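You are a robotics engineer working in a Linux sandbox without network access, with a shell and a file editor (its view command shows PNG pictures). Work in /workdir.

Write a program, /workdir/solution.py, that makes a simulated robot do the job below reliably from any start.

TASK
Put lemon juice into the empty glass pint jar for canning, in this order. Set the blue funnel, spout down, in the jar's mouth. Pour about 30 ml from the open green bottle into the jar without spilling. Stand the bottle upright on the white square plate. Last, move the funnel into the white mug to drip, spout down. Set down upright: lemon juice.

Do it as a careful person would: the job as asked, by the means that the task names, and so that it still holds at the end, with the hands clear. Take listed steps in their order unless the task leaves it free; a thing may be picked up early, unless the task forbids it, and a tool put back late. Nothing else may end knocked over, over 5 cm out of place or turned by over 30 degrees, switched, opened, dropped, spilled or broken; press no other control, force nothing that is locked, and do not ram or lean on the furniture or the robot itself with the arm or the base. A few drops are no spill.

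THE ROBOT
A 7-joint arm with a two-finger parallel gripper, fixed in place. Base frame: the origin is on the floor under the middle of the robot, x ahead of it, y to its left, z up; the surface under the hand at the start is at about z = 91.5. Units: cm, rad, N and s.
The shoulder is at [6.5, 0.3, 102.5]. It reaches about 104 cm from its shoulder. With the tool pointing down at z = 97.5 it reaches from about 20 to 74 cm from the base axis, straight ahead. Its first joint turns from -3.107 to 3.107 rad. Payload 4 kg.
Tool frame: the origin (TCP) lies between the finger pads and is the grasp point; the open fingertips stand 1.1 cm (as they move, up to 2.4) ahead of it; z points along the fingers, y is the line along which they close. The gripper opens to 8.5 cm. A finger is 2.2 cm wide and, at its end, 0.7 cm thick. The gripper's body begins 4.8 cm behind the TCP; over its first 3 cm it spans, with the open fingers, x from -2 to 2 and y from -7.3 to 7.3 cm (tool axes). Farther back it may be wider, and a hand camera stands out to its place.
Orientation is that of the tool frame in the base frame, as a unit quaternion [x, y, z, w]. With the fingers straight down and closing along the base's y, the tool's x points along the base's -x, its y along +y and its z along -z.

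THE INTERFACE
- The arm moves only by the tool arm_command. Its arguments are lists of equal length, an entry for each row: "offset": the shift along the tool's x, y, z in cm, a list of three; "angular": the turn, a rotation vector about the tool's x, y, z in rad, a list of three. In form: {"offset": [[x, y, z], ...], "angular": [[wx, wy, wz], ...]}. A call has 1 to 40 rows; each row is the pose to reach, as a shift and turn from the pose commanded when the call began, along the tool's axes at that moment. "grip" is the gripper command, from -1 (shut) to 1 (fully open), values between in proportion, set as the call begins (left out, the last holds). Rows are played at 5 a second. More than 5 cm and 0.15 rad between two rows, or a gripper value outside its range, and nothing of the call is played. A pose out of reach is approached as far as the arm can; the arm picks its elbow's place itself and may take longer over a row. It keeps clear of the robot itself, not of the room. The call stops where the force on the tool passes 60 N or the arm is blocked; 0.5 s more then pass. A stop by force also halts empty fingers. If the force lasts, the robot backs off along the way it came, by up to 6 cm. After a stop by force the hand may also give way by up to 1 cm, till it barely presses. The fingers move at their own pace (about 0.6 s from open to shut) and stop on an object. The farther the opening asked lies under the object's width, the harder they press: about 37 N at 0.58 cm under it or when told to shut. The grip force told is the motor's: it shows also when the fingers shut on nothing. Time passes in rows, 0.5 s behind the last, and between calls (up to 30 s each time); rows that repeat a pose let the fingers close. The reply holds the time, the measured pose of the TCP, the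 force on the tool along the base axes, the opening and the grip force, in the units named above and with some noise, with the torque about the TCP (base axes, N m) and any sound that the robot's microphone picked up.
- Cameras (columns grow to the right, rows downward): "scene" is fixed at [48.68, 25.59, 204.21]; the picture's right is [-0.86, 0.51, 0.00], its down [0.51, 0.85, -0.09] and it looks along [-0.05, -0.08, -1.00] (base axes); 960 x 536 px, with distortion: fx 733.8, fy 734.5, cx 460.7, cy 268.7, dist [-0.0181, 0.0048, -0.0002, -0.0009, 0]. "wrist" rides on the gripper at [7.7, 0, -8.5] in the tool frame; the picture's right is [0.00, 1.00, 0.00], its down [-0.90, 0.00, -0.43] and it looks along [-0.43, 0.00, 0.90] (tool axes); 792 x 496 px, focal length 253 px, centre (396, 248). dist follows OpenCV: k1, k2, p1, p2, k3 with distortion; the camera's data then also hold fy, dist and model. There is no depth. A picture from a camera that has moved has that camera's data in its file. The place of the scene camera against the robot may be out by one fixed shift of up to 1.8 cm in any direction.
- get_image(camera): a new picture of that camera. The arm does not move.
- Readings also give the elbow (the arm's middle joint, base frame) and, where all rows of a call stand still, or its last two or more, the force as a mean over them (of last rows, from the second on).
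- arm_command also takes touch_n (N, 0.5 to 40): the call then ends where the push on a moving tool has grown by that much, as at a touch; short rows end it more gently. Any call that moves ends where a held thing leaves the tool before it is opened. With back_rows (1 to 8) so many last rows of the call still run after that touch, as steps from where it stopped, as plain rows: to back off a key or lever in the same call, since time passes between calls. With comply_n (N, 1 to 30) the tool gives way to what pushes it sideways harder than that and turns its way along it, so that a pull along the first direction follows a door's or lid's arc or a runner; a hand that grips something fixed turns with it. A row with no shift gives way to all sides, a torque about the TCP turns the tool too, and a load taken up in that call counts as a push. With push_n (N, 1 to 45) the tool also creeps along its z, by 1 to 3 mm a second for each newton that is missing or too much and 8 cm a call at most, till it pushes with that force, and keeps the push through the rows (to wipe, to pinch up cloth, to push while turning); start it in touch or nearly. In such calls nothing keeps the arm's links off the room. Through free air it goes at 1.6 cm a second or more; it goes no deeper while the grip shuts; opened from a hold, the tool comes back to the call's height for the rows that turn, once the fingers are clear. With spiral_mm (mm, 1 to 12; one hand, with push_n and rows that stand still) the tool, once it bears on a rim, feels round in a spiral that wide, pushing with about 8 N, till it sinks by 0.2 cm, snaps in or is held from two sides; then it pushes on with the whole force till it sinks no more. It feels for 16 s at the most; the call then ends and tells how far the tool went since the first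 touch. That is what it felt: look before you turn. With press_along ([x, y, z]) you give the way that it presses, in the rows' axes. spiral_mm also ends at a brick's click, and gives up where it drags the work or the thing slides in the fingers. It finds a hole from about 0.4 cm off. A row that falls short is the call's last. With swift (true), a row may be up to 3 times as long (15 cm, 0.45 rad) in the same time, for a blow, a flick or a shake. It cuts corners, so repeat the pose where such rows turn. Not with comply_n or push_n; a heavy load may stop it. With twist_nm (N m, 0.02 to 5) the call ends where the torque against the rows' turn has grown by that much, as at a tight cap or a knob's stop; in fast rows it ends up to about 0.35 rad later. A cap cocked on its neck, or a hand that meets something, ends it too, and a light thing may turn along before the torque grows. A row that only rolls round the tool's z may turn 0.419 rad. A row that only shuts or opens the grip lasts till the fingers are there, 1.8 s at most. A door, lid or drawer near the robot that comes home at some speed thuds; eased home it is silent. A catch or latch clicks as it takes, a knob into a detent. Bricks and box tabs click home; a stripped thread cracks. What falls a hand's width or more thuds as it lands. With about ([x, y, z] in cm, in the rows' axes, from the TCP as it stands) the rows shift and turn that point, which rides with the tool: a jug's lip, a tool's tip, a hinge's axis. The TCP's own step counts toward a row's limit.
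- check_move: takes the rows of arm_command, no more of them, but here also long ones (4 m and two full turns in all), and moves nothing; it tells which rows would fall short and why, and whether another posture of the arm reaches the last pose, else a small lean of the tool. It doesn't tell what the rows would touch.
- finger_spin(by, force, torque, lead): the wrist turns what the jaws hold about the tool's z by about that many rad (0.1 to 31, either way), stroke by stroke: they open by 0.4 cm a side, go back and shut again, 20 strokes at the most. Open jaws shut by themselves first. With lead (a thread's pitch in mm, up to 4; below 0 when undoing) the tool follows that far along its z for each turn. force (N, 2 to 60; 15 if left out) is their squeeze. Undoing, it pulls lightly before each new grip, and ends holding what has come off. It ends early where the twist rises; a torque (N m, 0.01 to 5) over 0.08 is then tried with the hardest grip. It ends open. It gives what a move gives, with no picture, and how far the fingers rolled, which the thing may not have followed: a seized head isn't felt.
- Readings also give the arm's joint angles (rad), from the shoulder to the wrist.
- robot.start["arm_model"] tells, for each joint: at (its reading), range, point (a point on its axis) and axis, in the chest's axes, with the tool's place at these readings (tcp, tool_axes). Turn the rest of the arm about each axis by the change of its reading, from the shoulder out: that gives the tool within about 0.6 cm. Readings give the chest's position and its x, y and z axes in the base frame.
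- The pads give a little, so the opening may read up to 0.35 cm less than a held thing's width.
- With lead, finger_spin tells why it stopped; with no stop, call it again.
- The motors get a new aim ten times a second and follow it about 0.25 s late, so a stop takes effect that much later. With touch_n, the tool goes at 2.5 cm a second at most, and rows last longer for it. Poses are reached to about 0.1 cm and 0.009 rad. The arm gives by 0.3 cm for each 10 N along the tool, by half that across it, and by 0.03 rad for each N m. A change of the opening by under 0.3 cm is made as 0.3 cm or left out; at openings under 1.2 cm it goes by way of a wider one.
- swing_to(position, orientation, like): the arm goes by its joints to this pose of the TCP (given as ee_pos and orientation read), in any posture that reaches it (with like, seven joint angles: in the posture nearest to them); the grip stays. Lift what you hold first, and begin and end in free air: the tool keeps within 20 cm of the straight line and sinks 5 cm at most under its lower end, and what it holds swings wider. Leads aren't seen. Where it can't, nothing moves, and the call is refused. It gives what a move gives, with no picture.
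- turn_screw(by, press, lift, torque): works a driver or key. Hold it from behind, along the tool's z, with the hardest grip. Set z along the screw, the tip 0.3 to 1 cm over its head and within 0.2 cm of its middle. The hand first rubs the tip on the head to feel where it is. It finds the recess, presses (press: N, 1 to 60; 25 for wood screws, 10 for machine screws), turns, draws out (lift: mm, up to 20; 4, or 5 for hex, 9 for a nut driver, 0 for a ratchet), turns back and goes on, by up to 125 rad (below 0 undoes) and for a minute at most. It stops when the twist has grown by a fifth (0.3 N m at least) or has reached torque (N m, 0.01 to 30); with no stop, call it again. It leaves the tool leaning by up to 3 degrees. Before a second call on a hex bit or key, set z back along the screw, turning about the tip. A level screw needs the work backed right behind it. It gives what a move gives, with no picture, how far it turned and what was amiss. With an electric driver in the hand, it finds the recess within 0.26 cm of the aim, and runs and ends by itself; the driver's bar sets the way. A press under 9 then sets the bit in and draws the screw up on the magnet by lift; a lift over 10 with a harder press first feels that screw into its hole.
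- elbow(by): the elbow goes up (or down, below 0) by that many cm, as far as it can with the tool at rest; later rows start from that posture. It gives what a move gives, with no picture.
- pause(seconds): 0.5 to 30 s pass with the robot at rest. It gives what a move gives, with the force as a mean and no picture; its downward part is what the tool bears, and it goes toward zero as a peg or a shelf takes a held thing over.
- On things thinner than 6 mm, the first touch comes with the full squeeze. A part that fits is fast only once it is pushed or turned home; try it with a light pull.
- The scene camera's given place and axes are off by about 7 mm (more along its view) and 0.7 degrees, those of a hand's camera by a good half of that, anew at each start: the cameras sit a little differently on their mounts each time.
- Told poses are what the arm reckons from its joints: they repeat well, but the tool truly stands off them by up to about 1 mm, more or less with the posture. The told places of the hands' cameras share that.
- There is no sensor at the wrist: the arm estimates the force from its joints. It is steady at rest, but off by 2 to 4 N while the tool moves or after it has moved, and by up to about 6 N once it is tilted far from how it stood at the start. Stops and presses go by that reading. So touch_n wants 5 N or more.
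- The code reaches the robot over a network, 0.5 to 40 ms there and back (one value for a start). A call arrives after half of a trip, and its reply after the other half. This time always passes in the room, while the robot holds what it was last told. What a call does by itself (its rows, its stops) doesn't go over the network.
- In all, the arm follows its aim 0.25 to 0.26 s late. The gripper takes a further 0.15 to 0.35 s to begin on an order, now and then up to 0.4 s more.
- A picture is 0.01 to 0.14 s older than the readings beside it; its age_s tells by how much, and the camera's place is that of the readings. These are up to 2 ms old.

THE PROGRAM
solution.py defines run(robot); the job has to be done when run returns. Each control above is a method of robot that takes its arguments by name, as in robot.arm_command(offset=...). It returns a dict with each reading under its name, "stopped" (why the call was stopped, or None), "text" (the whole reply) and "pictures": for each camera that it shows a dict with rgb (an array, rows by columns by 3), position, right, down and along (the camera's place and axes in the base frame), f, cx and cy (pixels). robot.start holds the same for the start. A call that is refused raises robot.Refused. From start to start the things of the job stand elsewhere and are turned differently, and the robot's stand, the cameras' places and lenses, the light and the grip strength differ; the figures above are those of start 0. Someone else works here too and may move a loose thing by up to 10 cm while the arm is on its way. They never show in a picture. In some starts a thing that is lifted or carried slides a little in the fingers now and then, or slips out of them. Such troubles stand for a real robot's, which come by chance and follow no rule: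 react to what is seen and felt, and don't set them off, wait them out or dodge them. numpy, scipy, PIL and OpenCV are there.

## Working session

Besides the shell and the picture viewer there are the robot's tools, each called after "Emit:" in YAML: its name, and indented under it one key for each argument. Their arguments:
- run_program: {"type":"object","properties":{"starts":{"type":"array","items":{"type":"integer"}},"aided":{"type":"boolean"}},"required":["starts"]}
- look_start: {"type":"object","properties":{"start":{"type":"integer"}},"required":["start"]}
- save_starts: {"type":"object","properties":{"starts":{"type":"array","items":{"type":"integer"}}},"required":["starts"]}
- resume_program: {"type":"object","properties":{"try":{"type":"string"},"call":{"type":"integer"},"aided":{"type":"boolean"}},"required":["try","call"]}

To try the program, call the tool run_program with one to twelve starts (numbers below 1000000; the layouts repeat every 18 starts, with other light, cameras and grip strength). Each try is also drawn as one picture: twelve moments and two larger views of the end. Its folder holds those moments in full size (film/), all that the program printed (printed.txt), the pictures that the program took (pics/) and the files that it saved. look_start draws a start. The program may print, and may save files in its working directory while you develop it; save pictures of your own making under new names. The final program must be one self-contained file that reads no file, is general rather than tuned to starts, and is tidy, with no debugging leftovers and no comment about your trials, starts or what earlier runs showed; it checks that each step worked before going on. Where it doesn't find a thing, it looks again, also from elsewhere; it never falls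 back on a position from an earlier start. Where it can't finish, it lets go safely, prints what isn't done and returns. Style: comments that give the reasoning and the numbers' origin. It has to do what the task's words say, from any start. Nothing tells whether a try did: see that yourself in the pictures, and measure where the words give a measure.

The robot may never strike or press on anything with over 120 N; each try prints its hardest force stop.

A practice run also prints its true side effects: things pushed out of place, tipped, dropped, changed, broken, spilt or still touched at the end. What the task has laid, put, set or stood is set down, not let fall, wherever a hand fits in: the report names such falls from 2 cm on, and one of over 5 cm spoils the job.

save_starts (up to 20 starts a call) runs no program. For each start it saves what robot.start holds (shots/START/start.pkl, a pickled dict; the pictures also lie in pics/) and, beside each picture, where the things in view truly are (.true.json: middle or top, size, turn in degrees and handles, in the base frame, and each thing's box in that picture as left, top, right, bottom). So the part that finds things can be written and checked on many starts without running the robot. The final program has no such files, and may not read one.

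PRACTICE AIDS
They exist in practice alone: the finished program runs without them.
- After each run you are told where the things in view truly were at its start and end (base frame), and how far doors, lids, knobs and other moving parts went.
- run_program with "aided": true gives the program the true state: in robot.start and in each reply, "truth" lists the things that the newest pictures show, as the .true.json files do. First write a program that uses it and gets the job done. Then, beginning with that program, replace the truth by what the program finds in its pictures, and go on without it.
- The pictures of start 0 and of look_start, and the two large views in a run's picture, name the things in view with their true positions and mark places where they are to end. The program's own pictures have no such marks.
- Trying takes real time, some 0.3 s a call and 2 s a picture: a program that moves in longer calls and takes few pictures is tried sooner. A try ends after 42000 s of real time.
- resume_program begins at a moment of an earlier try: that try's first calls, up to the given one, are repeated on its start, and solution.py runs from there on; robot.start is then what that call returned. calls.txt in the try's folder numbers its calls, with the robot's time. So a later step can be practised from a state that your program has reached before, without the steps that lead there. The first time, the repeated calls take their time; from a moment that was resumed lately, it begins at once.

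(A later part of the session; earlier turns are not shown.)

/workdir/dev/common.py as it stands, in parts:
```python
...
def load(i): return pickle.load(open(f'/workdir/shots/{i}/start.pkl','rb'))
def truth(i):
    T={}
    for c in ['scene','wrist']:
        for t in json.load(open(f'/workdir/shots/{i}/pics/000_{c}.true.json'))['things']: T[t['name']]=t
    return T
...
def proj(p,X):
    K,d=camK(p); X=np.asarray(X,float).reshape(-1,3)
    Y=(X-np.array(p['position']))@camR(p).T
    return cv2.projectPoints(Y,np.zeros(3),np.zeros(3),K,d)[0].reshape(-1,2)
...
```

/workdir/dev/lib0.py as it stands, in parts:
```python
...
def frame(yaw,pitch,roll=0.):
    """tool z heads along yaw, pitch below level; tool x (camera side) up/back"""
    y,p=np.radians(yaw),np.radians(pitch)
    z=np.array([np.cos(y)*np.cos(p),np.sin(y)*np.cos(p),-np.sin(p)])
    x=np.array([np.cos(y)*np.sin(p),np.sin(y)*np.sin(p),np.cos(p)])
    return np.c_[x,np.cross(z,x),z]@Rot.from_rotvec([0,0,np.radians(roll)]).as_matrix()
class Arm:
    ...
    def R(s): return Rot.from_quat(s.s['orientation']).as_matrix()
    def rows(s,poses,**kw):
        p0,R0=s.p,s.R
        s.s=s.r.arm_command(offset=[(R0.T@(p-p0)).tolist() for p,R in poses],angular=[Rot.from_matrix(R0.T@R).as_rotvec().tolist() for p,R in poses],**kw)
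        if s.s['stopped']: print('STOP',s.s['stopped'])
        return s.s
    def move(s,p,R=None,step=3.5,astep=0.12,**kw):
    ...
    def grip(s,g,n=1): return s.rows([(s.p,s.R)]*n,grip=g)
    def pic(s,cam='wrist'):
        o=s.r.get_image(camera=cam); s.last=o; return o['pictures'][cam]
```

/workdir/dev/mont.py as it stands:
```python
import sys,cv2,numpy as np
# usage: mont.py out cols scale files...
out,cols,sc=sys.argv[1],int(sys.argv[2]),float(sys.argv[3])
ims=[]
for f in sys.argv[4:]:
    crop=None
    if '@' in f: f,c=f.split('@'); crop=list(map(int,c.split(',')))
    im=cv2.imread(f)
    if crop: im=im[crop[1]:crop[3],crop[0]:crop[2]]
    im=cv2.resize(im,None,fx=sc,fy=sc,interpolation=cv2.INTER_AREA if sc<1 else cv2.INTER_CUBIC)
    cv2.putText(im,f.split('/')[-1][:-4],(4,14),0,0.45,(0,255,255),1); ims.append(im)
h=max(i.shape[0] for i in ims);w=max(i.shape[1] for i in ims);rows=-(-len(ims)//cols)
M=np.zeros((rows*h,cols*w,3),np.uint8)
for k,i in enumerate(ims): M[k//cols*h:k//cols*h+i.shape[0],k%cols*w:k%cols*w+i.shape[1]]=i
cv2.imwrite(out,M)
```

Emit:
run_program:
  starts: [14]
  aided: true

```text
start 14: the program ran to its end; ended at 45 s after 41 calls; force stops 0; side effects: lemon juice is still touched; picture: runs/003_start14/film.png
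truly, at the start (base frame, cm): canning funnel middle [51.5, -3.0, 94.4], turned -90.0 degrees; pint jar middle [40.6, 12.2, 97.9], turned 156.0 degrees; lemon juice bottle middle [61.0, 23.8, 103.7], turned 33.0 degrees; square plate middle [70.3, -1.7, 92.6], turned -86.0 degrees; mug middle [36.5, -8.1, 96.2], turned -99.0 degrees; bottle cap middle [37.0, 25.0, 92.2], turned -90.0 degrees
truly, at the end (base frame, cm): canning funnel middle [40.6, 12.3, 105.1], turned -89.0 degrees; pint jar middle [40.6, 12.2, 97.9], turned 156.0 degrees; lemon juice bottle middle [52.6, 12.4, 107.6], turned 52.0 degrees; square plate middle [70.3, -1.7, 92.6], turned -86.0 degrees; mug middle [36.5, -8.1, 96.2], turned -99.0 degrees; bottle cap middle [37.0, 25.0, 92.2], turned -90.0 degrees; salt jar middle [76.5, 23.7, 95.4], turned -70.0 degrees; bubble remover middle [56.7, -14.4, 91.8], turned 0.0 degrees; teaspoon measure middle [82.4, 21.2, 91.8], turned -88.0 degrees; rubber strap middle [82.5, 35.4, 109.1], turned to 0.0 degrees (shut 0.0, open 120.0); paper towel middle [86.4, 10.5, 92.3], its own corners [[82.9, 14.1, 92.5], [83.4, 8.2, 94.0], [90.1, 6.9, 92.7], [90.3, 13.6, 91.5]], 88% lying open; tablespoon measure middle [85.4, 22.3, 92.1], turned -55.0 degrees; half-gallon jar middle [87.8, -6.3, 102.7], turned -84.0 degrees; half-teaspoon measure middle [91.6, 26.0, 91.8], turned -88.0 degrees
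truly, parts that move: rubber strap turns from 0 (shut) to 120 (open) degrees: 0 at the start, 0 to 0 on the way, 0 at the end
 1.5] None [-0.1, -0.09, 0.04] 2.96 0.0 [-1.264, 0.908, -1.312, 1.354, 0.202, 1.426, 3.063]
grip 7.5 [50.56, -8.24, 96.65] [0.4, 0.2, 1.2] [0.43, 0.23, 1.2] [-0.07, -0.17, 0.08] 0.43 31.4 [-1.241, 1.096, -1.489, 1.539, 0.468, 1.258, 2.822]
    canning funnel {'centre': [51.4, -3.0, 94.9], 'yaw': -89.0, 'tilt': 6, 'foot_top_z': [91.3, 98.4]}
lift 10.1 [50.66, -8.14, 114.73] [0.1, 0.0, 0.1] None [0.0, -0.11, -0.17] 0.43 31.6 [-1.168, 0.885, -1.611, 1.15, 0.304, 1.641, 2.756]
    canning funnel {'centre': [51.5, -2.9, 112.9], 'yaw': -89.0, 'tilt': 6, 'foot_top_z': [109.4, 116.5]}
over 12.9 [39.68, 7.02, 110.68] [0.4, 0.6, 0.6] None [0.01, -0.09, 0.25] 0.43 31.1 [-1.414, 0.724, -1.836, 1.789, 0.147, 1.18, 2.574]
STOP stopped in row 8: the force on the tool changed by as much as was asked; the commanded pose now lies on the row's line, as far along as the tool got
in 15.0 [39.72, 7.06, 108.74] [0.1, -0.6, 0.6] None [0.27, -0.06, -0.08] 0.43 31.2 [-1.403, 0.744, -1.812, 1.836, 0.171, 1.131, 2.578]
[ 0.033  0.039 12.042]
    canning funnel {'centre': [40.6, 12.3, 107.0], 'yaw': -89.0, 'tilt': 7, 'foot_top_z': [103.4, 110.6]}
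    pint jar {'centre': [40.6, 12.3, 97.9], 'yaw': 156.0, 'tilt': 1, 'foot_top_z': [91.5, 104.4]}
    canning funnel {'centre': [40.6, 12.3, 105.1], 'yaw': -89.0, 'tilt': 0, 'foot_top_z': [102.1, 108.0]}
    pint jar {'centre': [40.6, 12.2, 97.9], 'yaw': 156.0, 'tilt': 0, 'foot_top_z': [91.5, 104.3]}
sw 23.0 [56.3, 10.91, 116.35] [0.7, 2.2, 2.0] None [-0.19, -0.03, 0.1] 8.5 0.0 [-1.148, 0.833, -1.311, 1.714, -0.703, 0.841, 1.773]
at 32.1 [61.03, 23.74, 105.55] [-0.6, 1.1, 1.5] [-0.45, 1.1, 1.5] [-0.02, -0.21, -0.05] 8.5 0.0 [-0.798, 1.101, -1.292, 1.794, -0.74, 0.377, 1.99]
grip 33.9 [60.99, 23.69, 105.59] [-2.3, 0.1, 2.4] [-1.5, 0.51, 1.88] [0.13, -0.26, -0.06] 7.29 15.2 [-0.799, 1.101, -1.293, 1.796, -0.74, 0.379, 1.99]
    lemon juice bottle {'centre': [61.0, 23.8, 103.7], 'yaw': 32.0, 'tilt': 0, 'foot_top_z': [91.5, 115.9]}
lift 39.0 [61.07, 23.87, 110.43] [0.2, 1.1, -6.9] [0.08, 1.1, -6.83] [-0.13, -0.08, -0.22] 7.29 14.4 [-0.801, 0.974, -1.288, 1.749, -0.777, 0.459, 1.901]
    lemon juice bottle {'centre': [61.1, 24.0, 108.5], 'yaw': 32.0, 'tilt': 0, 'foot_top_z': [96.3, 120.7]}
near 45.2 [52.58, 12.17, 109.47] [-1.9, 0.2, -7.3] [-1.75, 0.2, -7.36] [0.01, -0.27, -0.2] 7.29 14.6 [-0.981, 1.011, -1.192, 1.583, -0.508, 1.133, 1.836]
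    lemon juice bottle {'centre': [52.6, 12.4, 107.6], 'yaw': 52.0, 'tilt': 0, 'foot_top_z': [95.4, 119.8]}
```

```bash
cd /workdir/runs/003_start14; ls pics/*.png | tr '\n' ' '; python3 /workdir/dev/mont.py /tmp/m.png 3 0.7 $(ls pics/*wrist.png | tail -n +3 | head -12)
```

```text
pics/000_scene.png pics/000_wrist.png pics/003_wrist.png pics/006_wrist.png pics/008_wrist.png pics/009_scene.png pics/011_wrist.png pics/012_scene.png pics/015_wrist.png pics/017_wrist.png pics/018_scene.png pics/021_wrist.png pics/022_scene.png pics/025_wrist.png pics/028_wrist.png pics/029_scene.png pics/031_wrist.png pics/035_wrist.png pics/036_scene.png pics/040_wrist.png pics/041_scene.png pics/045_wrist.png pics/046_scene.png 
```

View /tmp/m.png

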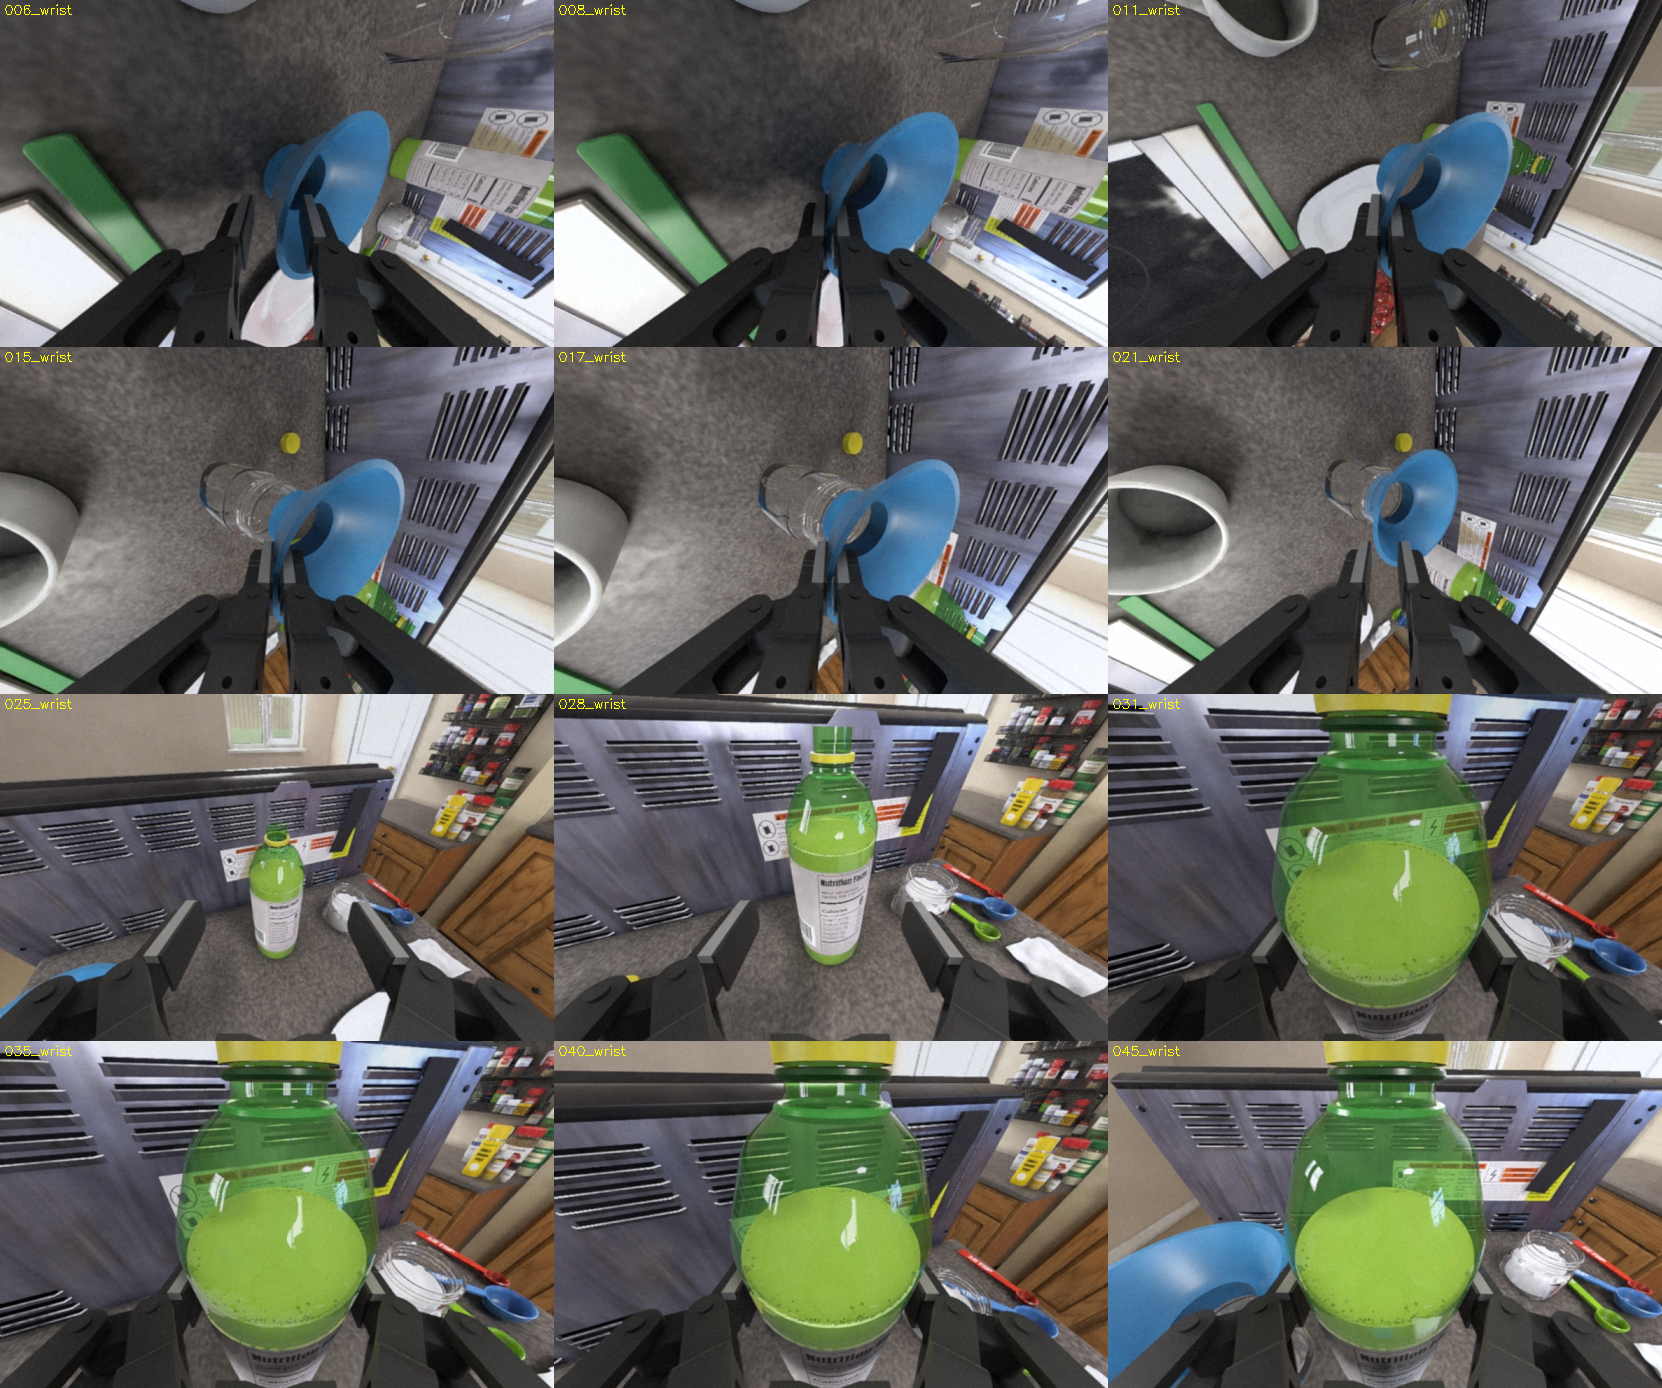

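View /workdir/runs/003_start14/film.png

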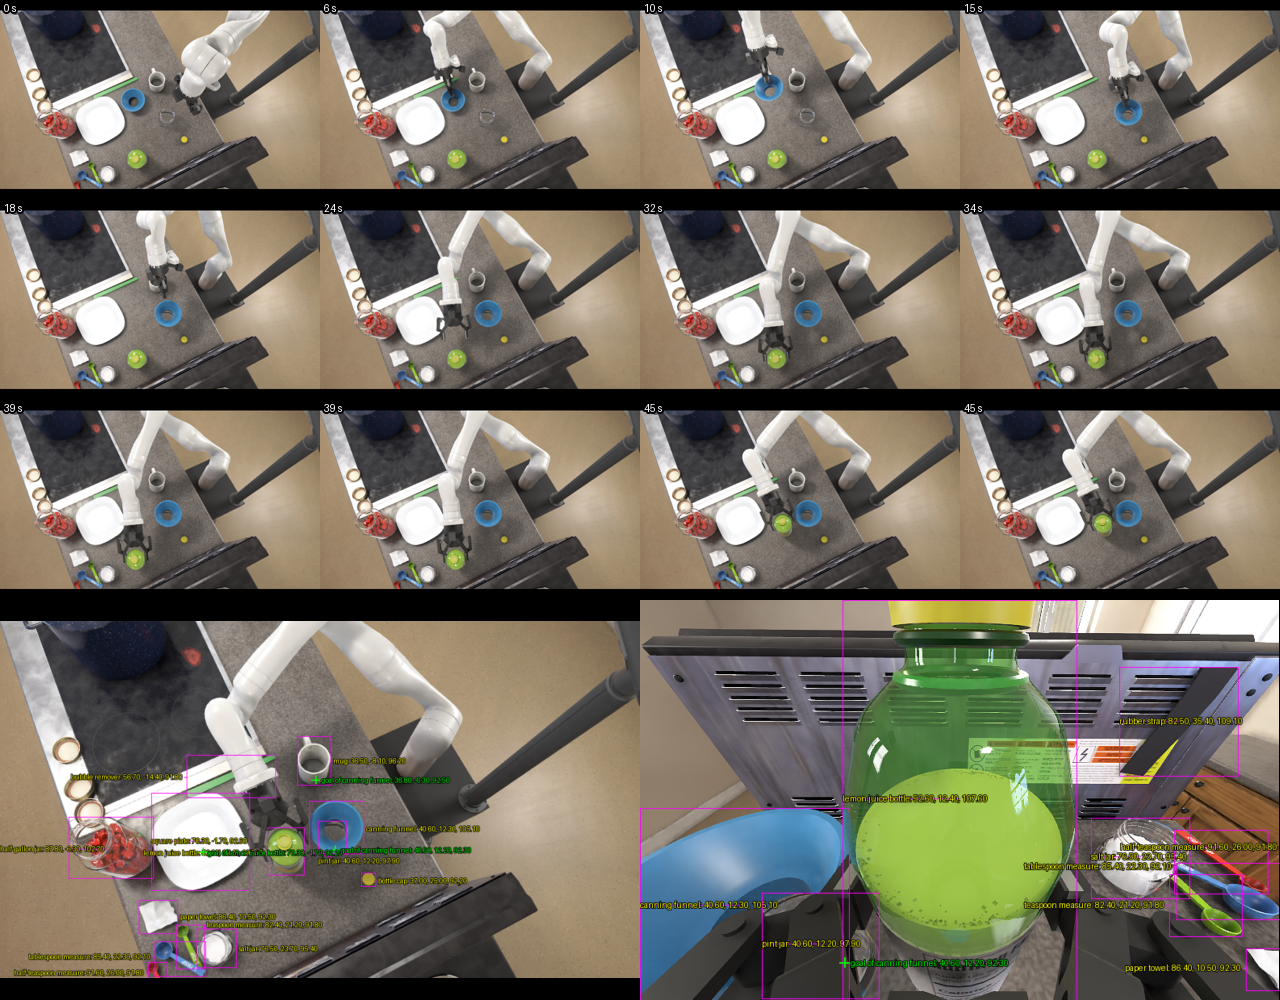

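```bash
cd /workdir/dev; cat > vol.py <<'EOF'
import numpy as np
Z=[0.2,0.8,15.5,17.7,19.5,20.7,21.2,21.6,22.1,24.35]; Rr=[3.3,3.8,3.8,3.68,3.2,2.5,2.0,1.62,1.17,1.15]
def V(th,head=0):
    z=np.linspace(Z[0],Z[-1],2000); r=np.interp(z,Z,Rr); t=np.radians(th)
    # height = z cos - x sin ; lip at x=+r_lip
    h=Z[-1]*np.cos(t)-Rr[-1]*np.sin(t)+head
    x=np.clip((z*np.cos(t)-h)/max(np.sin(t),1e-6)/r,-1,1)
    return np.trapezoid(r*r*(np.arccos(x)-x*np.sqrt(1-x*x)),z)
if __name__=='__main__':
    for th in range(40,100,3): print(th,round(V(th)),round(V(th)-V(th+1),1))
    z=np.linspace(.2,24,500)
    for h in (12,14,15,16,17,18,19): print(h,round(np.trapezoid(np.pi*np.interp(z,Z,Rr)**2*(z<h),z)))
EOF
python3 vol.py | tr '\n' '|'; cat > e3.py <<'EOF'
def show(a,tag):
    o=a.s; print(tag,o['time'],o['ee_pos'],o.get('mean force'),o['ft_torque'],o['opening'],o['grip_force'],o.get('sound',''))
def run(robot):
    a=Arm(robot); R0=frame(90,12); J=np.array([40.6,12.3,107.9])
    d=np.array([-1.,0,0]); ax=np.cross([0,0,1],d)
    def pose(th):
        Q=Rot.from_rotvec(ax*np.radians(th)).as_matrix()
        lip=J+[0,0,np.interp(th,[0,40,60,80,90],[12,7,4.0,3.5,3.5])]+d*np.interp(th,[0,50],[-11,-1])
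        return lip-Q@(np.array([0,0,10.35])+d*1.2),Q@R0
    def go(t0,t1,step=3):
        n=int(np.ceil(abs(t1-t0)/step)); a.rows([pose(t) for t in np.linspace(t0,t1,n+1)[1:]])
    def w(tag,n=1,s=2):
        for k in range(n): a.s=robot.pause(seconds=s); show(a,tag)
    a.move(*pose(0),step=1); w('up'); a.pic()
    go(0,45); w('45'); go(45,50); w('50'); go(50,45); w('45');go(45,50); w('50'); a.pic(); a.pic('scene')
    t=50
    for t1 in [55,58,61,64,66,68,70,72,74]:
        go(t,t1,1); t=t1; a.pic(); w(str(t),3,1.5)
        print({k:v for k,v in a.s.items() if k not in ('text','truth','pictures')}.keys()) if t==74 else None
    a.pic('scene'); print([x for x in a.last['truth'] if 'lemon' in x['name'] or 'jar' in x['name']])
    go(t,45); w('45'); go(45,50); w('50'); go(50,0); w('up'); a.pic(); a.pic('scene')
    a.move([52,-3,107],frame(90,12),step=1.5); a.pic()
EOF
cat lib0.py e3.py > ../solution.py
```

```text
40 906 0.1|43 905 0.2|46 905 0.5|49 903 1.0|52 899 1.5|55 894 2.2|58 887 3.0|61 877 4.0|64 863 5.3|67 846 7.1|70 822 9.6|73 790 13.7|76 743 20.8|79 669 31.4|82 569 36.1|85 459 37.6|88 346 36.9|91 238 34.1|94 141 28.2|97 68 14.9|12 532|14 623|15 668|16 714|17 758|18 800|19 838|
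```

Emit:
resume_program:
  try: "003_start14"
  call: 39
  aided: true

```text
start 14: the program ran to its end; ended at 149 s after 69 calls; force stops 0; side effects: lemon juice is still touched; picture: runs/004_start14/film.png
truly, at the start (base frame, cm): canning funnel middle [51.5, -3.0, 94.4], turned -90.0 degrees; pint jar middle [40.6, 12.2, 97.9], turned 156.0 degrees; lemon juice bottle middle [61.0, 23.8, 103.7], turned 33.0 degrees; square plate middle [70.3, -1.7, 92.6], turned -86.0 degrees; mug middle [36.5, -8.1, 96.2], turned -99.0 degrees; bottle cap middle [37.0, 25.0, 92.2], turned -90.0 degrees
truly, at the end (base frame, cm): canning funnel middle [39.4, 12.2, 105.1], turned -89.0 degrees; pint jar middle [39.5, 12.2, 97.9], turned 156.0 degrees; lemon juice bottle middle [52.0, -2.9, 105.1], turned 53.0 degrees; square plate middle [70.3, -1.7, 92.6], turned -86.0 degrees; mug middle [36.5, -8.1, 96.2], turned -99.0 degrees; bubble remover middle [56.7, -14.4, 91.8], turned 0.0 degrees; bottle cap middle [37.0, 25.0, 92.2], turned -90.0 degrees; half-gallon jar middle [87.8, -6.3, 102.7], turned -84.0 degrees; salt jar middle [76.5, 23.7, 95.4], turned -70.0 degrees; paper towel middle [86.4, 10.5, 92.3], its own corners [[82.9, 14.1, 92.5], [83.4, 8.2, 94.0], [90.1, 6.9, 92.7], [90.3, 13.6, 91.5]], 88% lying open; teaspoon measure middle [82.4, 21.2, 91.8], turned -88.0 degrees; tablespoon measure middle [85.4, 22.3, 92.1], turned -55.0 degrees
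truly, parts that move: rubber strap turns from 0 (shut) to 120 (open) degrees: 0 at the start, 0 to 0 on the way, 0 at the end
, -5.82] [-0.28, 0.22, -0.16] 7.33 16.3 
64 90.7 [51.45, 12.38, 108.35] [0.38, 1.74, -5.58] [-0.1, 0.09, -0.21] 7.33 16.1 
64 92.8 [51.45, 12.38, 108.35] [0.39, 1.75, -5.56] [-0.09, 0.09, -0.21] 7.33 16.7 
64 94.8 [51.45, 12.38, 108.35] [0.4, 1.75, -5.57] [-0.09, 0.09, -0.21] 7.33 16.1 
66 97.8 [51.51, 12.24, 108.59] [0.15, 1.5, -5.51] [-0.09, 0.28, -0.27] 7.33 15.9 
66 99.9 [51.51, 12.24, 108.59] [0.16, 1.55, -5.52] [-0.1, 0.28, -0.28] 7.33 16.6 
66 101.9 [51.51, 12.25, 108.59] [0.14, 1.59, -5.57] [-0.07, 0.27, -0.28] 7.33 16.3 
68 104.9 [51.66, 12.23, 108.97] [0.04, 1.54, -5.2] [-0.11, 0.26, -0.4] 7.33 16.3 
68 107.0 [51.66, 12.23, 108.97] [0.06, 1.53, -5.14] [-0.1, 0.26, -0.39] 7.33 15.9 
68 109.0 [51.66, 12.23, 108.97] [0.04, 1.54, -5.18] [-0.11, 0.25, -0.4] 7.33 16.0 
70 112.0 [51.7, 12.37, 109.19] [-1.2, 1.09, -6.97] [-0.09, 0.07, -0.31] 7.33 16.5 
70 114.1 [51.7, 12.37, 109.19] [-1.24, 1.02, -7.11] [-0.09, 0.07, -0.3] 7.33 16.7 
70 116.1 [51.7, 12.37, 109.19] [-1.24, 1.02, -7.12] [-0.1, 0.07, -0.31] 7.33 16.6 
72 119.1 [51.82, 12.29, 109.62] [-0.26, 1.28, -6.87] [-0.02, 0.17, -0.2] 7.33 16.6 
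72 121.2 [51.82, 12.29, 109.62] [-0.28, 1.29, -6.9] [0.0, 0.16, -0.21] 7.33 16.5 
72 123.2 [51.82, 12.29, 109.62] [-0.3, 1.28, -6.87] [0.0, 0.16, -0.21] 7.33 16.8 
74 126.2 [51.85, 12.29, 109.8] [0.22, 1.03, -6.92] [-0.04, 0.07, -0.18] 7.33 16.7 
74 128.3 [51.85, 12.29, 109.8] [0.2, 1.02, -6.95] [-0.03, 0.06, -0.2] 7.33 16.4 
74 130.3 [51.85, 12.29, 109.8] [0.2, 1.01, -6.97] [-0.05, 0.07, -0.21] 7.33 16.5 
dict_keys(['stopped', 'time', 'ee_pos', 'orientation', 'force', 'mean force', 'ft_torque', 'opening', 'grip_force', 'joint angles', 'elbow', 'chest position', 'chest axes'])
[{'name': 'pint jar', 'centre': [40.2, 12.2, 97.9], 'size': [7.6, 7.6, 12.8], 'yaw': 156.0, 'tilt': 0, 'foot_top_z': [91.5, 104.3]}, {'name': 'lemon juice bottle', 'centre': [53.7, 12.4, 109.3], 'size': [7.8, 7.8, 24.4], 'yaw': 78.0, 'tilt': 74, 'foot_top_z': [100.6, 117.9]}, {'name': 'salt jar', 'centre': [76.5, 23.7, 95.4], 'size': [7.3, 7.3, 7.8], 'yaw': -70.0, 'tilt': 0, 'foot_top_z': [91.5, 99.3]}, {'name': 'half-gallon jar', 'centre': [87.8, -6.3, 102.7], 'size': [10.7, 10.7, 22.4], 'yaw': -84.0, 'tilt': 0, 'foot_top_z': [91.5, 113.9]}]
45 135.5 [50.83, 12.32, 107.72] [0.0, 1.29, -7.15] [-0.09, 0.08, -0.08] 7.33 15.9 
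50 139.0 [50.3, 12.23, 107.66] [0.66, 1.2, -6.11] [0.13, 0.14, -0.22] 7.33 15.7 
up 145.6 [52.74, 12.36, 109.53] [-0.06, 1.61, -7.32] [-0.12, -0.29, -0.05] 7.29 14.4
```

```bash
cd /workdir/runs/004_start14; head -16 printed.txt | cut -c1-130; ls pics/*.png | tr '\n' ' '; python3 /workdir/dev/mont.py /tmp/m.png 3 0.6 $(ls pics/*wrist.png | sed -n '3p;7p;11p;13p') $(ls pics/*scene.png | tail -3 | head -2 | sed 's/$/@100,40,892,536/')
```

```text
up 48.5 [52.83, 12.3, 109.57] [-1.25, 0.74, -7.08] [-0.09, -0.25, -0.12] 7.29 14.2 
45 54.6 [50.76, 12.35, 107.7] [0.77, 1.33, -6.88] [0.01, 0.02, -0.05] 7.33 15.6 
50 58.1 [50.29, 12.25, 107.61] [-0.3, 1.33, -6.71] [0.12, 0.11, -0.1] 7.33 15.8 
45 61.6 [50.76, 12.33, 107.71] [-0.46, 1.26, -6.98] [0.04, -0.04, -0.2] 7.33 15.5 
50 65.1 [50.29, 12.24, 107.67] [0.14, 1.93, -6.85] [0.07, 0.21, 0.02] 7.33 15.9 
55 68.8 [50.79, 12.33, 107.66] [-0.03, 2.14, -6.33] [-0.07, 0.12, -0.13] 7.33 15.9 
55 70.8 [50.79, 12.33, 107.66] [-0.04, 2.13, -6.4] [-0.08, 0.1, -0.15] 7.33 15.8 
55 72.9 [50.79, 12.33, 107.66] [-0.09, 2.14, -6.47] [-0.08, 0.09, -0.14] 7.33 15.5 
58 76.1 [50.99, 12.28, 107.8] [-0.11, 2.15, -6.39] [-0.11, 0.21, -0.14] 7.33 15.8 
58 78.1 [50.99, 12.28, 107.8] [-0.08, 2.13, -6.33] [-0.12, 0.2, -0.14] 7.33 16.3 
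58 80.2 [50.99, 12.28, 107.8] [-0.05, 2.11, -6.34] [-0.1, 0.2, -0.13] 7.33 16.2 
61 83.4 [51.26, 12.31, 107.87] [-0.25, 1.78, -5.83] [-0.29, 0.21, -0.14] 7.33 16.4 
61 85.5 [51.26, 12.31, 107.88] [-0.25, 1.76, -5.81] [-0.29, 0.22, -0.17] 7.33 16.5 
61 87.5 [51.26, 12.32, 107.88] [-0.26, 1.76, -5.82] [-0.28, 0.22, -0.16] 7.33 16.3 
64 90.7 [51.45, 12.38, 108.35] [0.38, 1.74, -5.58] [-0.1, 0.09, -0.21] 7.33 16.1 
64 92.8 [51.45, 12.38, 108.35] [0.39, 1.75, -5.56] [-0.09, 0.09, -0.21] 7.33 16.7 
pics/050_wrist.png pics/062_wrist.png pics/063_scene.png pics/065_wrist.png pics/071_wrist.png pics/078_wrist.png pics/084_wrist.png pics/090_wrist.png pics/096_wrist.png pics/102_wrist.png pics/108_wrist.png pics/114_wrist.png pics/119_scene.png pics/127_wrist.png pics/128_scene.png pics/130_wrist.png 
```

View /tmp/m.png

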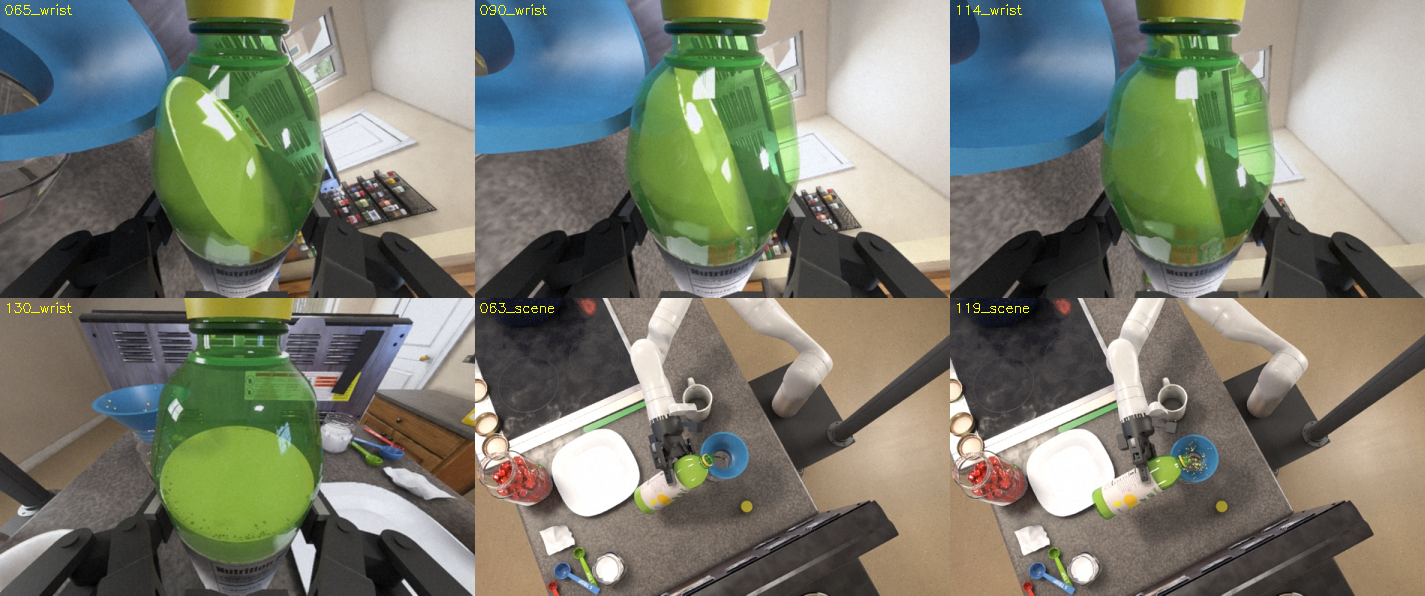

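```bash
cd /workdir/dev; cat > fill.py <<'EOF'
from common import *
out=[]
for i in range(18):
    p=load(i)['pictures']['wrist']; B=np.array(truth(i)['lemon juice bottle']['centre'][:2])
    # virtual camera aimed at the bottle
    c=np.array(p['position']); z=np.r_[B,106]-c; D=np.linalg.norm(z); z/=D; x=np.cross(z,[0,0,1.]); x/=np.linalg.norm(x); y=np.cross(z,x)
    u,v=np.meshgrid(np.linspace(-6,6,180),np.linspace(-11,11,330)); X=np.r_[B,106]+u[...,None]*x+v[...,None]*y
    m=proj(p,X.reshape(-1,3)).reshape(330,180,2).astype(np.float32)
    im=cv2.remap(p['rgb'][...,::-1].copy(),m[...,0],m[...,1],cv2.INTER_CUBIC); cv2.putText(im,str(i),(3,14),0,.5,(0,255,255)); out.append(im)
cv2.imwrite('/tmp/m.png',np.vstack([np.hstack(out[:9]),np.hstack(out[9:])]))
EOF
python3 fill.py
```

```text
(no output)
```

View /tmp/m.png

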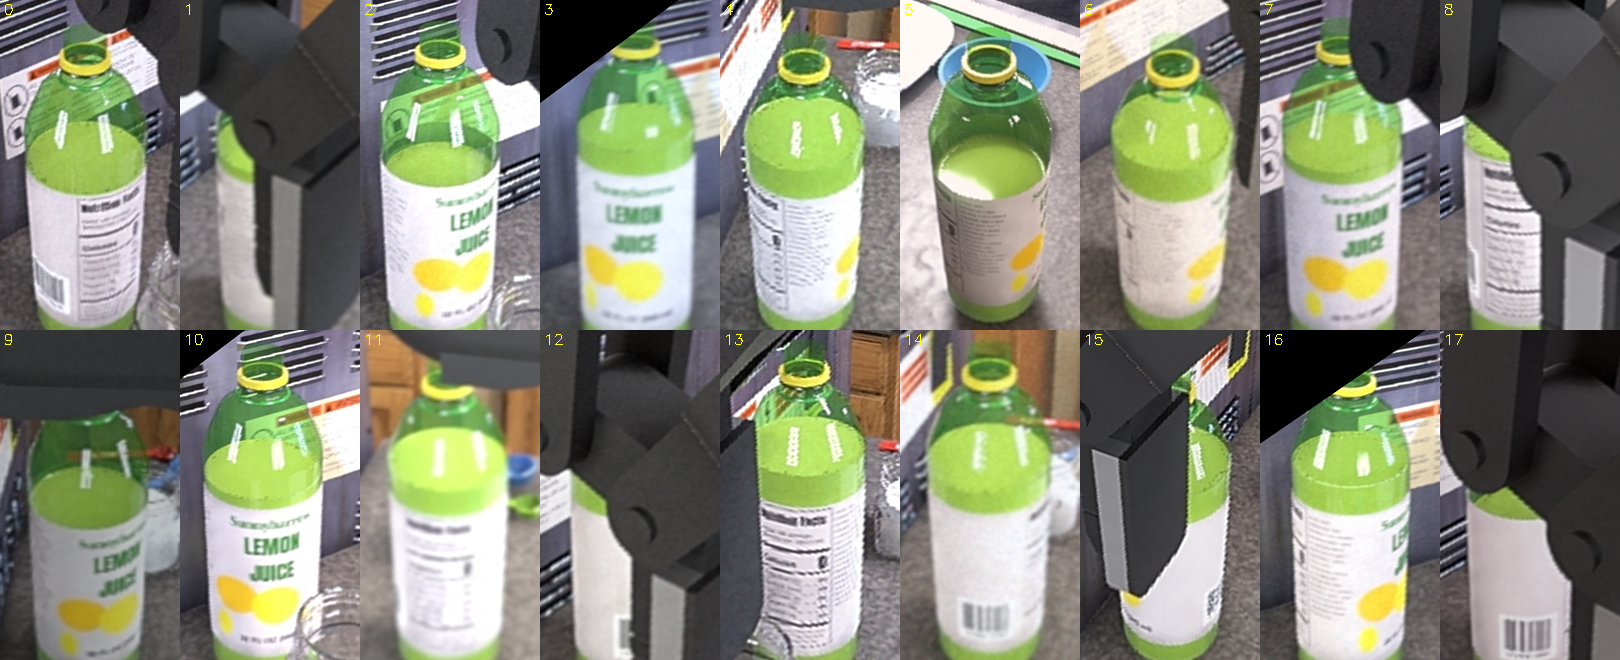

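```bash
cd /workdir/dev
cat > e4.py <<'EOF'
BZ=np.array([0,15.5,17.7,19.5,20.7,21.2,21.6,22.1,24.35]); BR=np.array([3.9,3.9,3.78,3.3,2.6,2.1,1.75,1.55,1.25])
def liph(th,s,clear=1.0):
    z=np.linspace(0,24.35,200); r=np.interp(z,BZ,BR)+clear; t=np.radians(th); L=24.35-z
    hx=s-L*np.sin(t)+(r-1.2)*np.cos(t); v=-L*np.cos(t)-(r-1.2)*np.sin(t)
    m=hx>-5.93-clear
    return -v[m].min() if m.any() else 0
def run(robot):
    a=Arm(robot); R0=frame(90,12); J=np.array([40.6,12.3,107.9])
    d=np.array([-1.,0,0]); ax=np.cross([0,0,1],d)
    H=max(0,liph(60,-1.8))
    def pose(th):
        Q=Rot.from_rotvec(ax*np.radians(th)).as_matrix()
        s=np.interp(th,[0,60],[-12,-1.8]); h=liph(th,s) if th>=60 else max(liph(th,s),np.interp(th,[0,60],[12,H]))
        lip=J+[0,0,h]+d*s
        return lip-Q@(np.array([0,0,10.35])+d*1.2),Q@R0
    print([(t,pose(t)[0].round(1).tolist()) for t in range(0,90,10)])
    def go(ts): a.rows([pose(t) for t in ts])
    def tilt(): return np.degrees(np.arccos((a.R@R0.T)[2,2]))
    a.grip(-1,3); a.move(*pose(0),step=1); a.s=robot.pause(seconds=2); a.pic(); print(a.s['opening'],a.s['grip_force'])
    for t in [73,74,75,76,77,78,80,83]:
        go(list(np.linspace(0,t-8,15)[1:])); go(np.linspace(t-8,t,5)[1:]); F=[(a.s['time'],a.s['force'][2])]
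        a.pic()
        for k in range(8):
            a.s=robot.pause(seconds=.5); F.append((a.s['time'],a.s['mean force'][2]))
        print(t,round(tilt(),2),F,a.s['text'] if 'sound' in a.s['text'] else ''); a.pic()
        go(np.linspace(t,0,16)[1:]); a.s=robot.pause(seconds=2); a.pic(); print('  up',a.s['time'],a.s['mean force'],round(tilt(),2))
        if t in (76,83):
            p=a.p; a.move([53,-2,107.5],R0,step=1.5); a.pic(); a.pic('scene'); a.move(p,R0,step=1.5)
EOF
cat lib0.py e4.py > ../solution.py
```

```text
(no output)
```

Emit:
resume_program:
  try: "003_start14"
  call: 39
  aided: true

```text
start 14: the program ran to its end; ended at 215 s after 132 calls; force stops 0; side effects: spilled 8 ml or g; lemon juice is still touched; something was spilt; picture: runs/005_start14/film.png
truly, at the start (base frame, cm): canning funnel middle [51.5, -3.0, 94.4], turned -90.0 degrees; pint jar middle [40.6, 12.2, 97.9], turned 156.0 degrees; lemon juice bottle middle [61.0, 23.8, 103.7], turned 33.0 degrees; square plate middle [70.3, -1.7, 92.6], turned -86.0 degrees; mug middle [36.5, -8.1, 96.2], turned -99.0 degrees; bottle cap middle [37.0, 25.0, 92.2], turned -90.0 degrees
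truly, at the end (base frame, cm): canning funnel middle [40.6, 12.3, 105.1], turned -89.0 degrees; pint jar middle [40.6, 12.2, 97.9], turned 156.0 degrees; lemon juice bottle middle [53.8, 12.6, 107.7], turned 53.0 degrees; square plate middle [70.3, -1.7, 92.6], turned -86.0 degrees; mug middle [36.5, -8.1, 96.2], turned -99.0 degrees; bottle cap middle [37.0, 25.0, 92.2], turned -90.0 degrees; salt jar middle [76.5, 23.7, 95.4], turned -70.0 degrees; bubble remover middle [56.7, -14.4, 91.8], turned 0.0 degrees; teaspoon measure middle [82.4, 21.2, 91.8], turned -88.0 degrees; rubber strap middle [82.5, 35.4, 109.1], turned to 0.0 degrees (shut 0.0, open 120.0); paper towel middle [86.4, 10.5, 92.3], its own corners [[82.9, 14.1, 92.5], [83.4, 8.2, 94.0], [90.1, 6.9, 92.7], [90.3, 13.6, 91.5]], 88% lying open; tablespoon measure middle [85.4, 22.3, 92.1], turned -55.0 degrees; half-gallon jar middle [87.8, -6.3, 102.7], turned -84.0 degrees; half-teaspoon measure middle [91.6, 26.0, 91.8], turned -88.0 degrees
truly, parts that move: rubber strap turns from 0 (shut) to 120 (open) degrees: 0 at the start, 0 to 0 on the way, 0 at the end
[(0, [53.8, 12.3, 109.6]), (10, [53.9, 12.3, 109.1]), (20, [53.9, 12.3, 109.0]), (30, [53.7, 12.3, 109.1]), (40, [53.4, 12.3, 109.5]), (50, [52.8, 12.3, 110.1]), (60, [52.0, 12.3, 110.9]), (70, [52.5, 12.3, 111.2]), (80, [52.8, 12.3, 111.6])]
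6.98 32.8
73 73.46 [(55.0, -6.2), (56.1, -6.25), (57.1, -6.26), (58.2, -6.24), (59.2, -6.24), (60.2, -6.24), (61.3, -6.25), (62.3, -6.25), (63.4, -6.25)] 
  up 69.5 [-0.89, 1.5, -7.28] 0.2
74 74.46 [(74.4, -6.2), (75.5, -6.61), (76.5, -6.61), (77.6, -6.57), (78.6, -6.57), (79.7, -6.59), (80.7, -6.6), (81.8, -6.62), (82.8, -6.58)] 
  up 88.9 [-0.82, 0.18, -6.89] 0.06
75 75.23 [(93.7, -6.9), (94.8, -6.46), (95.8, -6.47), (96.8, -6.47), (97.9, -6.47), (98.9, -6.5), (99.9, -6.5), (101.0, -6.49), (102.0, -6.51)] 
  up 108.2 [-0.74, 1.21, -6.96] 0.38
76 75.95 [(113.0, -6.3), (114.1, -6.3), (115.1, -6.28), (116.1, -6.25), (117.2, -6.24), (118.2, -6.23), (119.2, -6.23), (120.3, -6.23), (121.3, -6.22)] 
  up 127.5 [-0.04, 0.77, -6.59] 0.35
77 77.11 [(137.5, -7.4), (138.6, -7.25), (139.7, -7.2), (140.7, -7.22), (141.7, -7.18), (142.8, -7.2), (143.8, -7.22), (144.8, -7.19), (145.9, -7.19)] 
  up 152.0 [-0.21, 0.98, -7.23] 0.27
78 78.22 [(156.8, -8.0), (157.8, -8.04), (158.9, -7.99), (159.9, -7.94), (161.0, -7.93), (162.0, -7.89), (163.0, -7.84), (164.1, -7.8), (165.1, -7.78)] 
  up 171.2 [0.17, 0.72, -6.69] 0.31
80 80.14 [(176.1, -6.3), (177.2, -6.31), (178.3, -6.26), (179.3, -6.2), (180.3, -6.17), (181.4, -6.15), (182.4, -6.14), (183.5, -6.12), (184.5, -6.1)] 
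  up 190.6 [0.03, 0.58, -6.79] 0.43
83 83.18 [(195.4, -6.8), (196.4, -6.78), (197.5, -6.61), (198.5, -6.51), (199.6, -6.41), (200.6, -6.37), (201.6, -6.34), (202.7, -6.27), (203.7, -6.22)] 
  up 209.8 [-0.86, 0.79, -4.74] 0.2
```

```bash
cd /workdir/runs/005_start14; ls pics/*.png | sed 's/pics.//;s/.png//' | tr '\n' ' '; W=($(ls pics/*wrist.png)); python3 /workdir/dev/mont.py /tmp/m.png 3 0.66 ${W[11]} ${W[20]} ${W[24]} ${W[0]} ${W[13]} ${W[26]} $(ls pics/*scene.png | sed 's/$/@100,40,892,536/')
```

```text
052_wrist 055_wrist 066_wrist 070_wrist 074_wrist 084_wrist 088_wrist 092_wrist 102_wrist 106_wrist 110_wrist 120_wrist 124_wrist 126_wrist 127_scene 132_wrist 142_wrist 145_wrist 149_wrist 159_wrist 162_wrist 166_wrist 176_wrist 179_wrist 183_wrist 192_wrist 196_wrist 198_wrist 199_scene 
```

View /tmp/m.png

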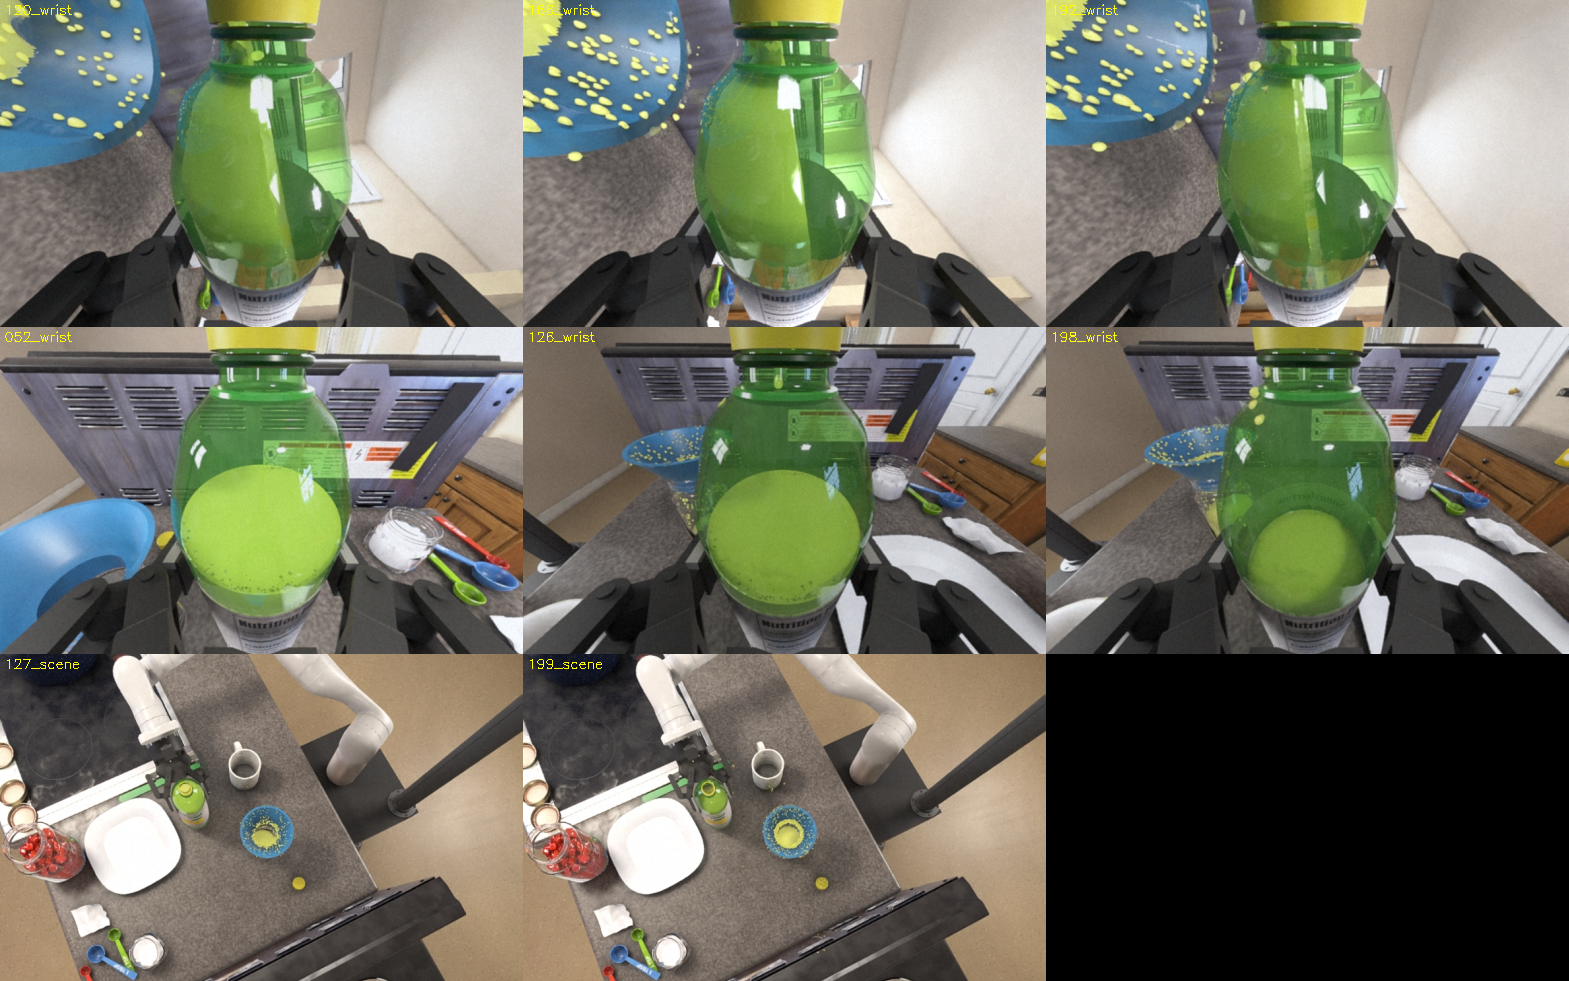

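```bash
cd /workdir/runs/005_start14; python3 /workdir/dev/mont.py /tmp/a.png 3 4 pics/127_scene.png@440,250,570,380 pics/199_scene.png@440,250,570,380 ../004_start14/pics/128_scene.png@440,250,570,380;  python3 /workdir/dev/mont.py /tmp/b.png 5 1.04 pics/{055,066,074,084,092,110,132,149,166,183}_wrist.png@0,0,300,260; python3 -c "
import cv2,numpy as np
a=cv2.imread('/tmp/a.png');b=cv2.imread('/tmp/b.png');w=min(a.shape[1],b.shape[1]);cv2.imwrite('/tmp/m.png',np.vstack([a[:,:w],b[:,:w]]))"; ls film
```

```text
00_0s.png
01_18s.png
02_39s.png
03_50s.png
04_67s.png
05_86s.png
06_106s.png
07_125s.png
08_145s.png
09_164s.png
10_195s.png
11_215s.png
```

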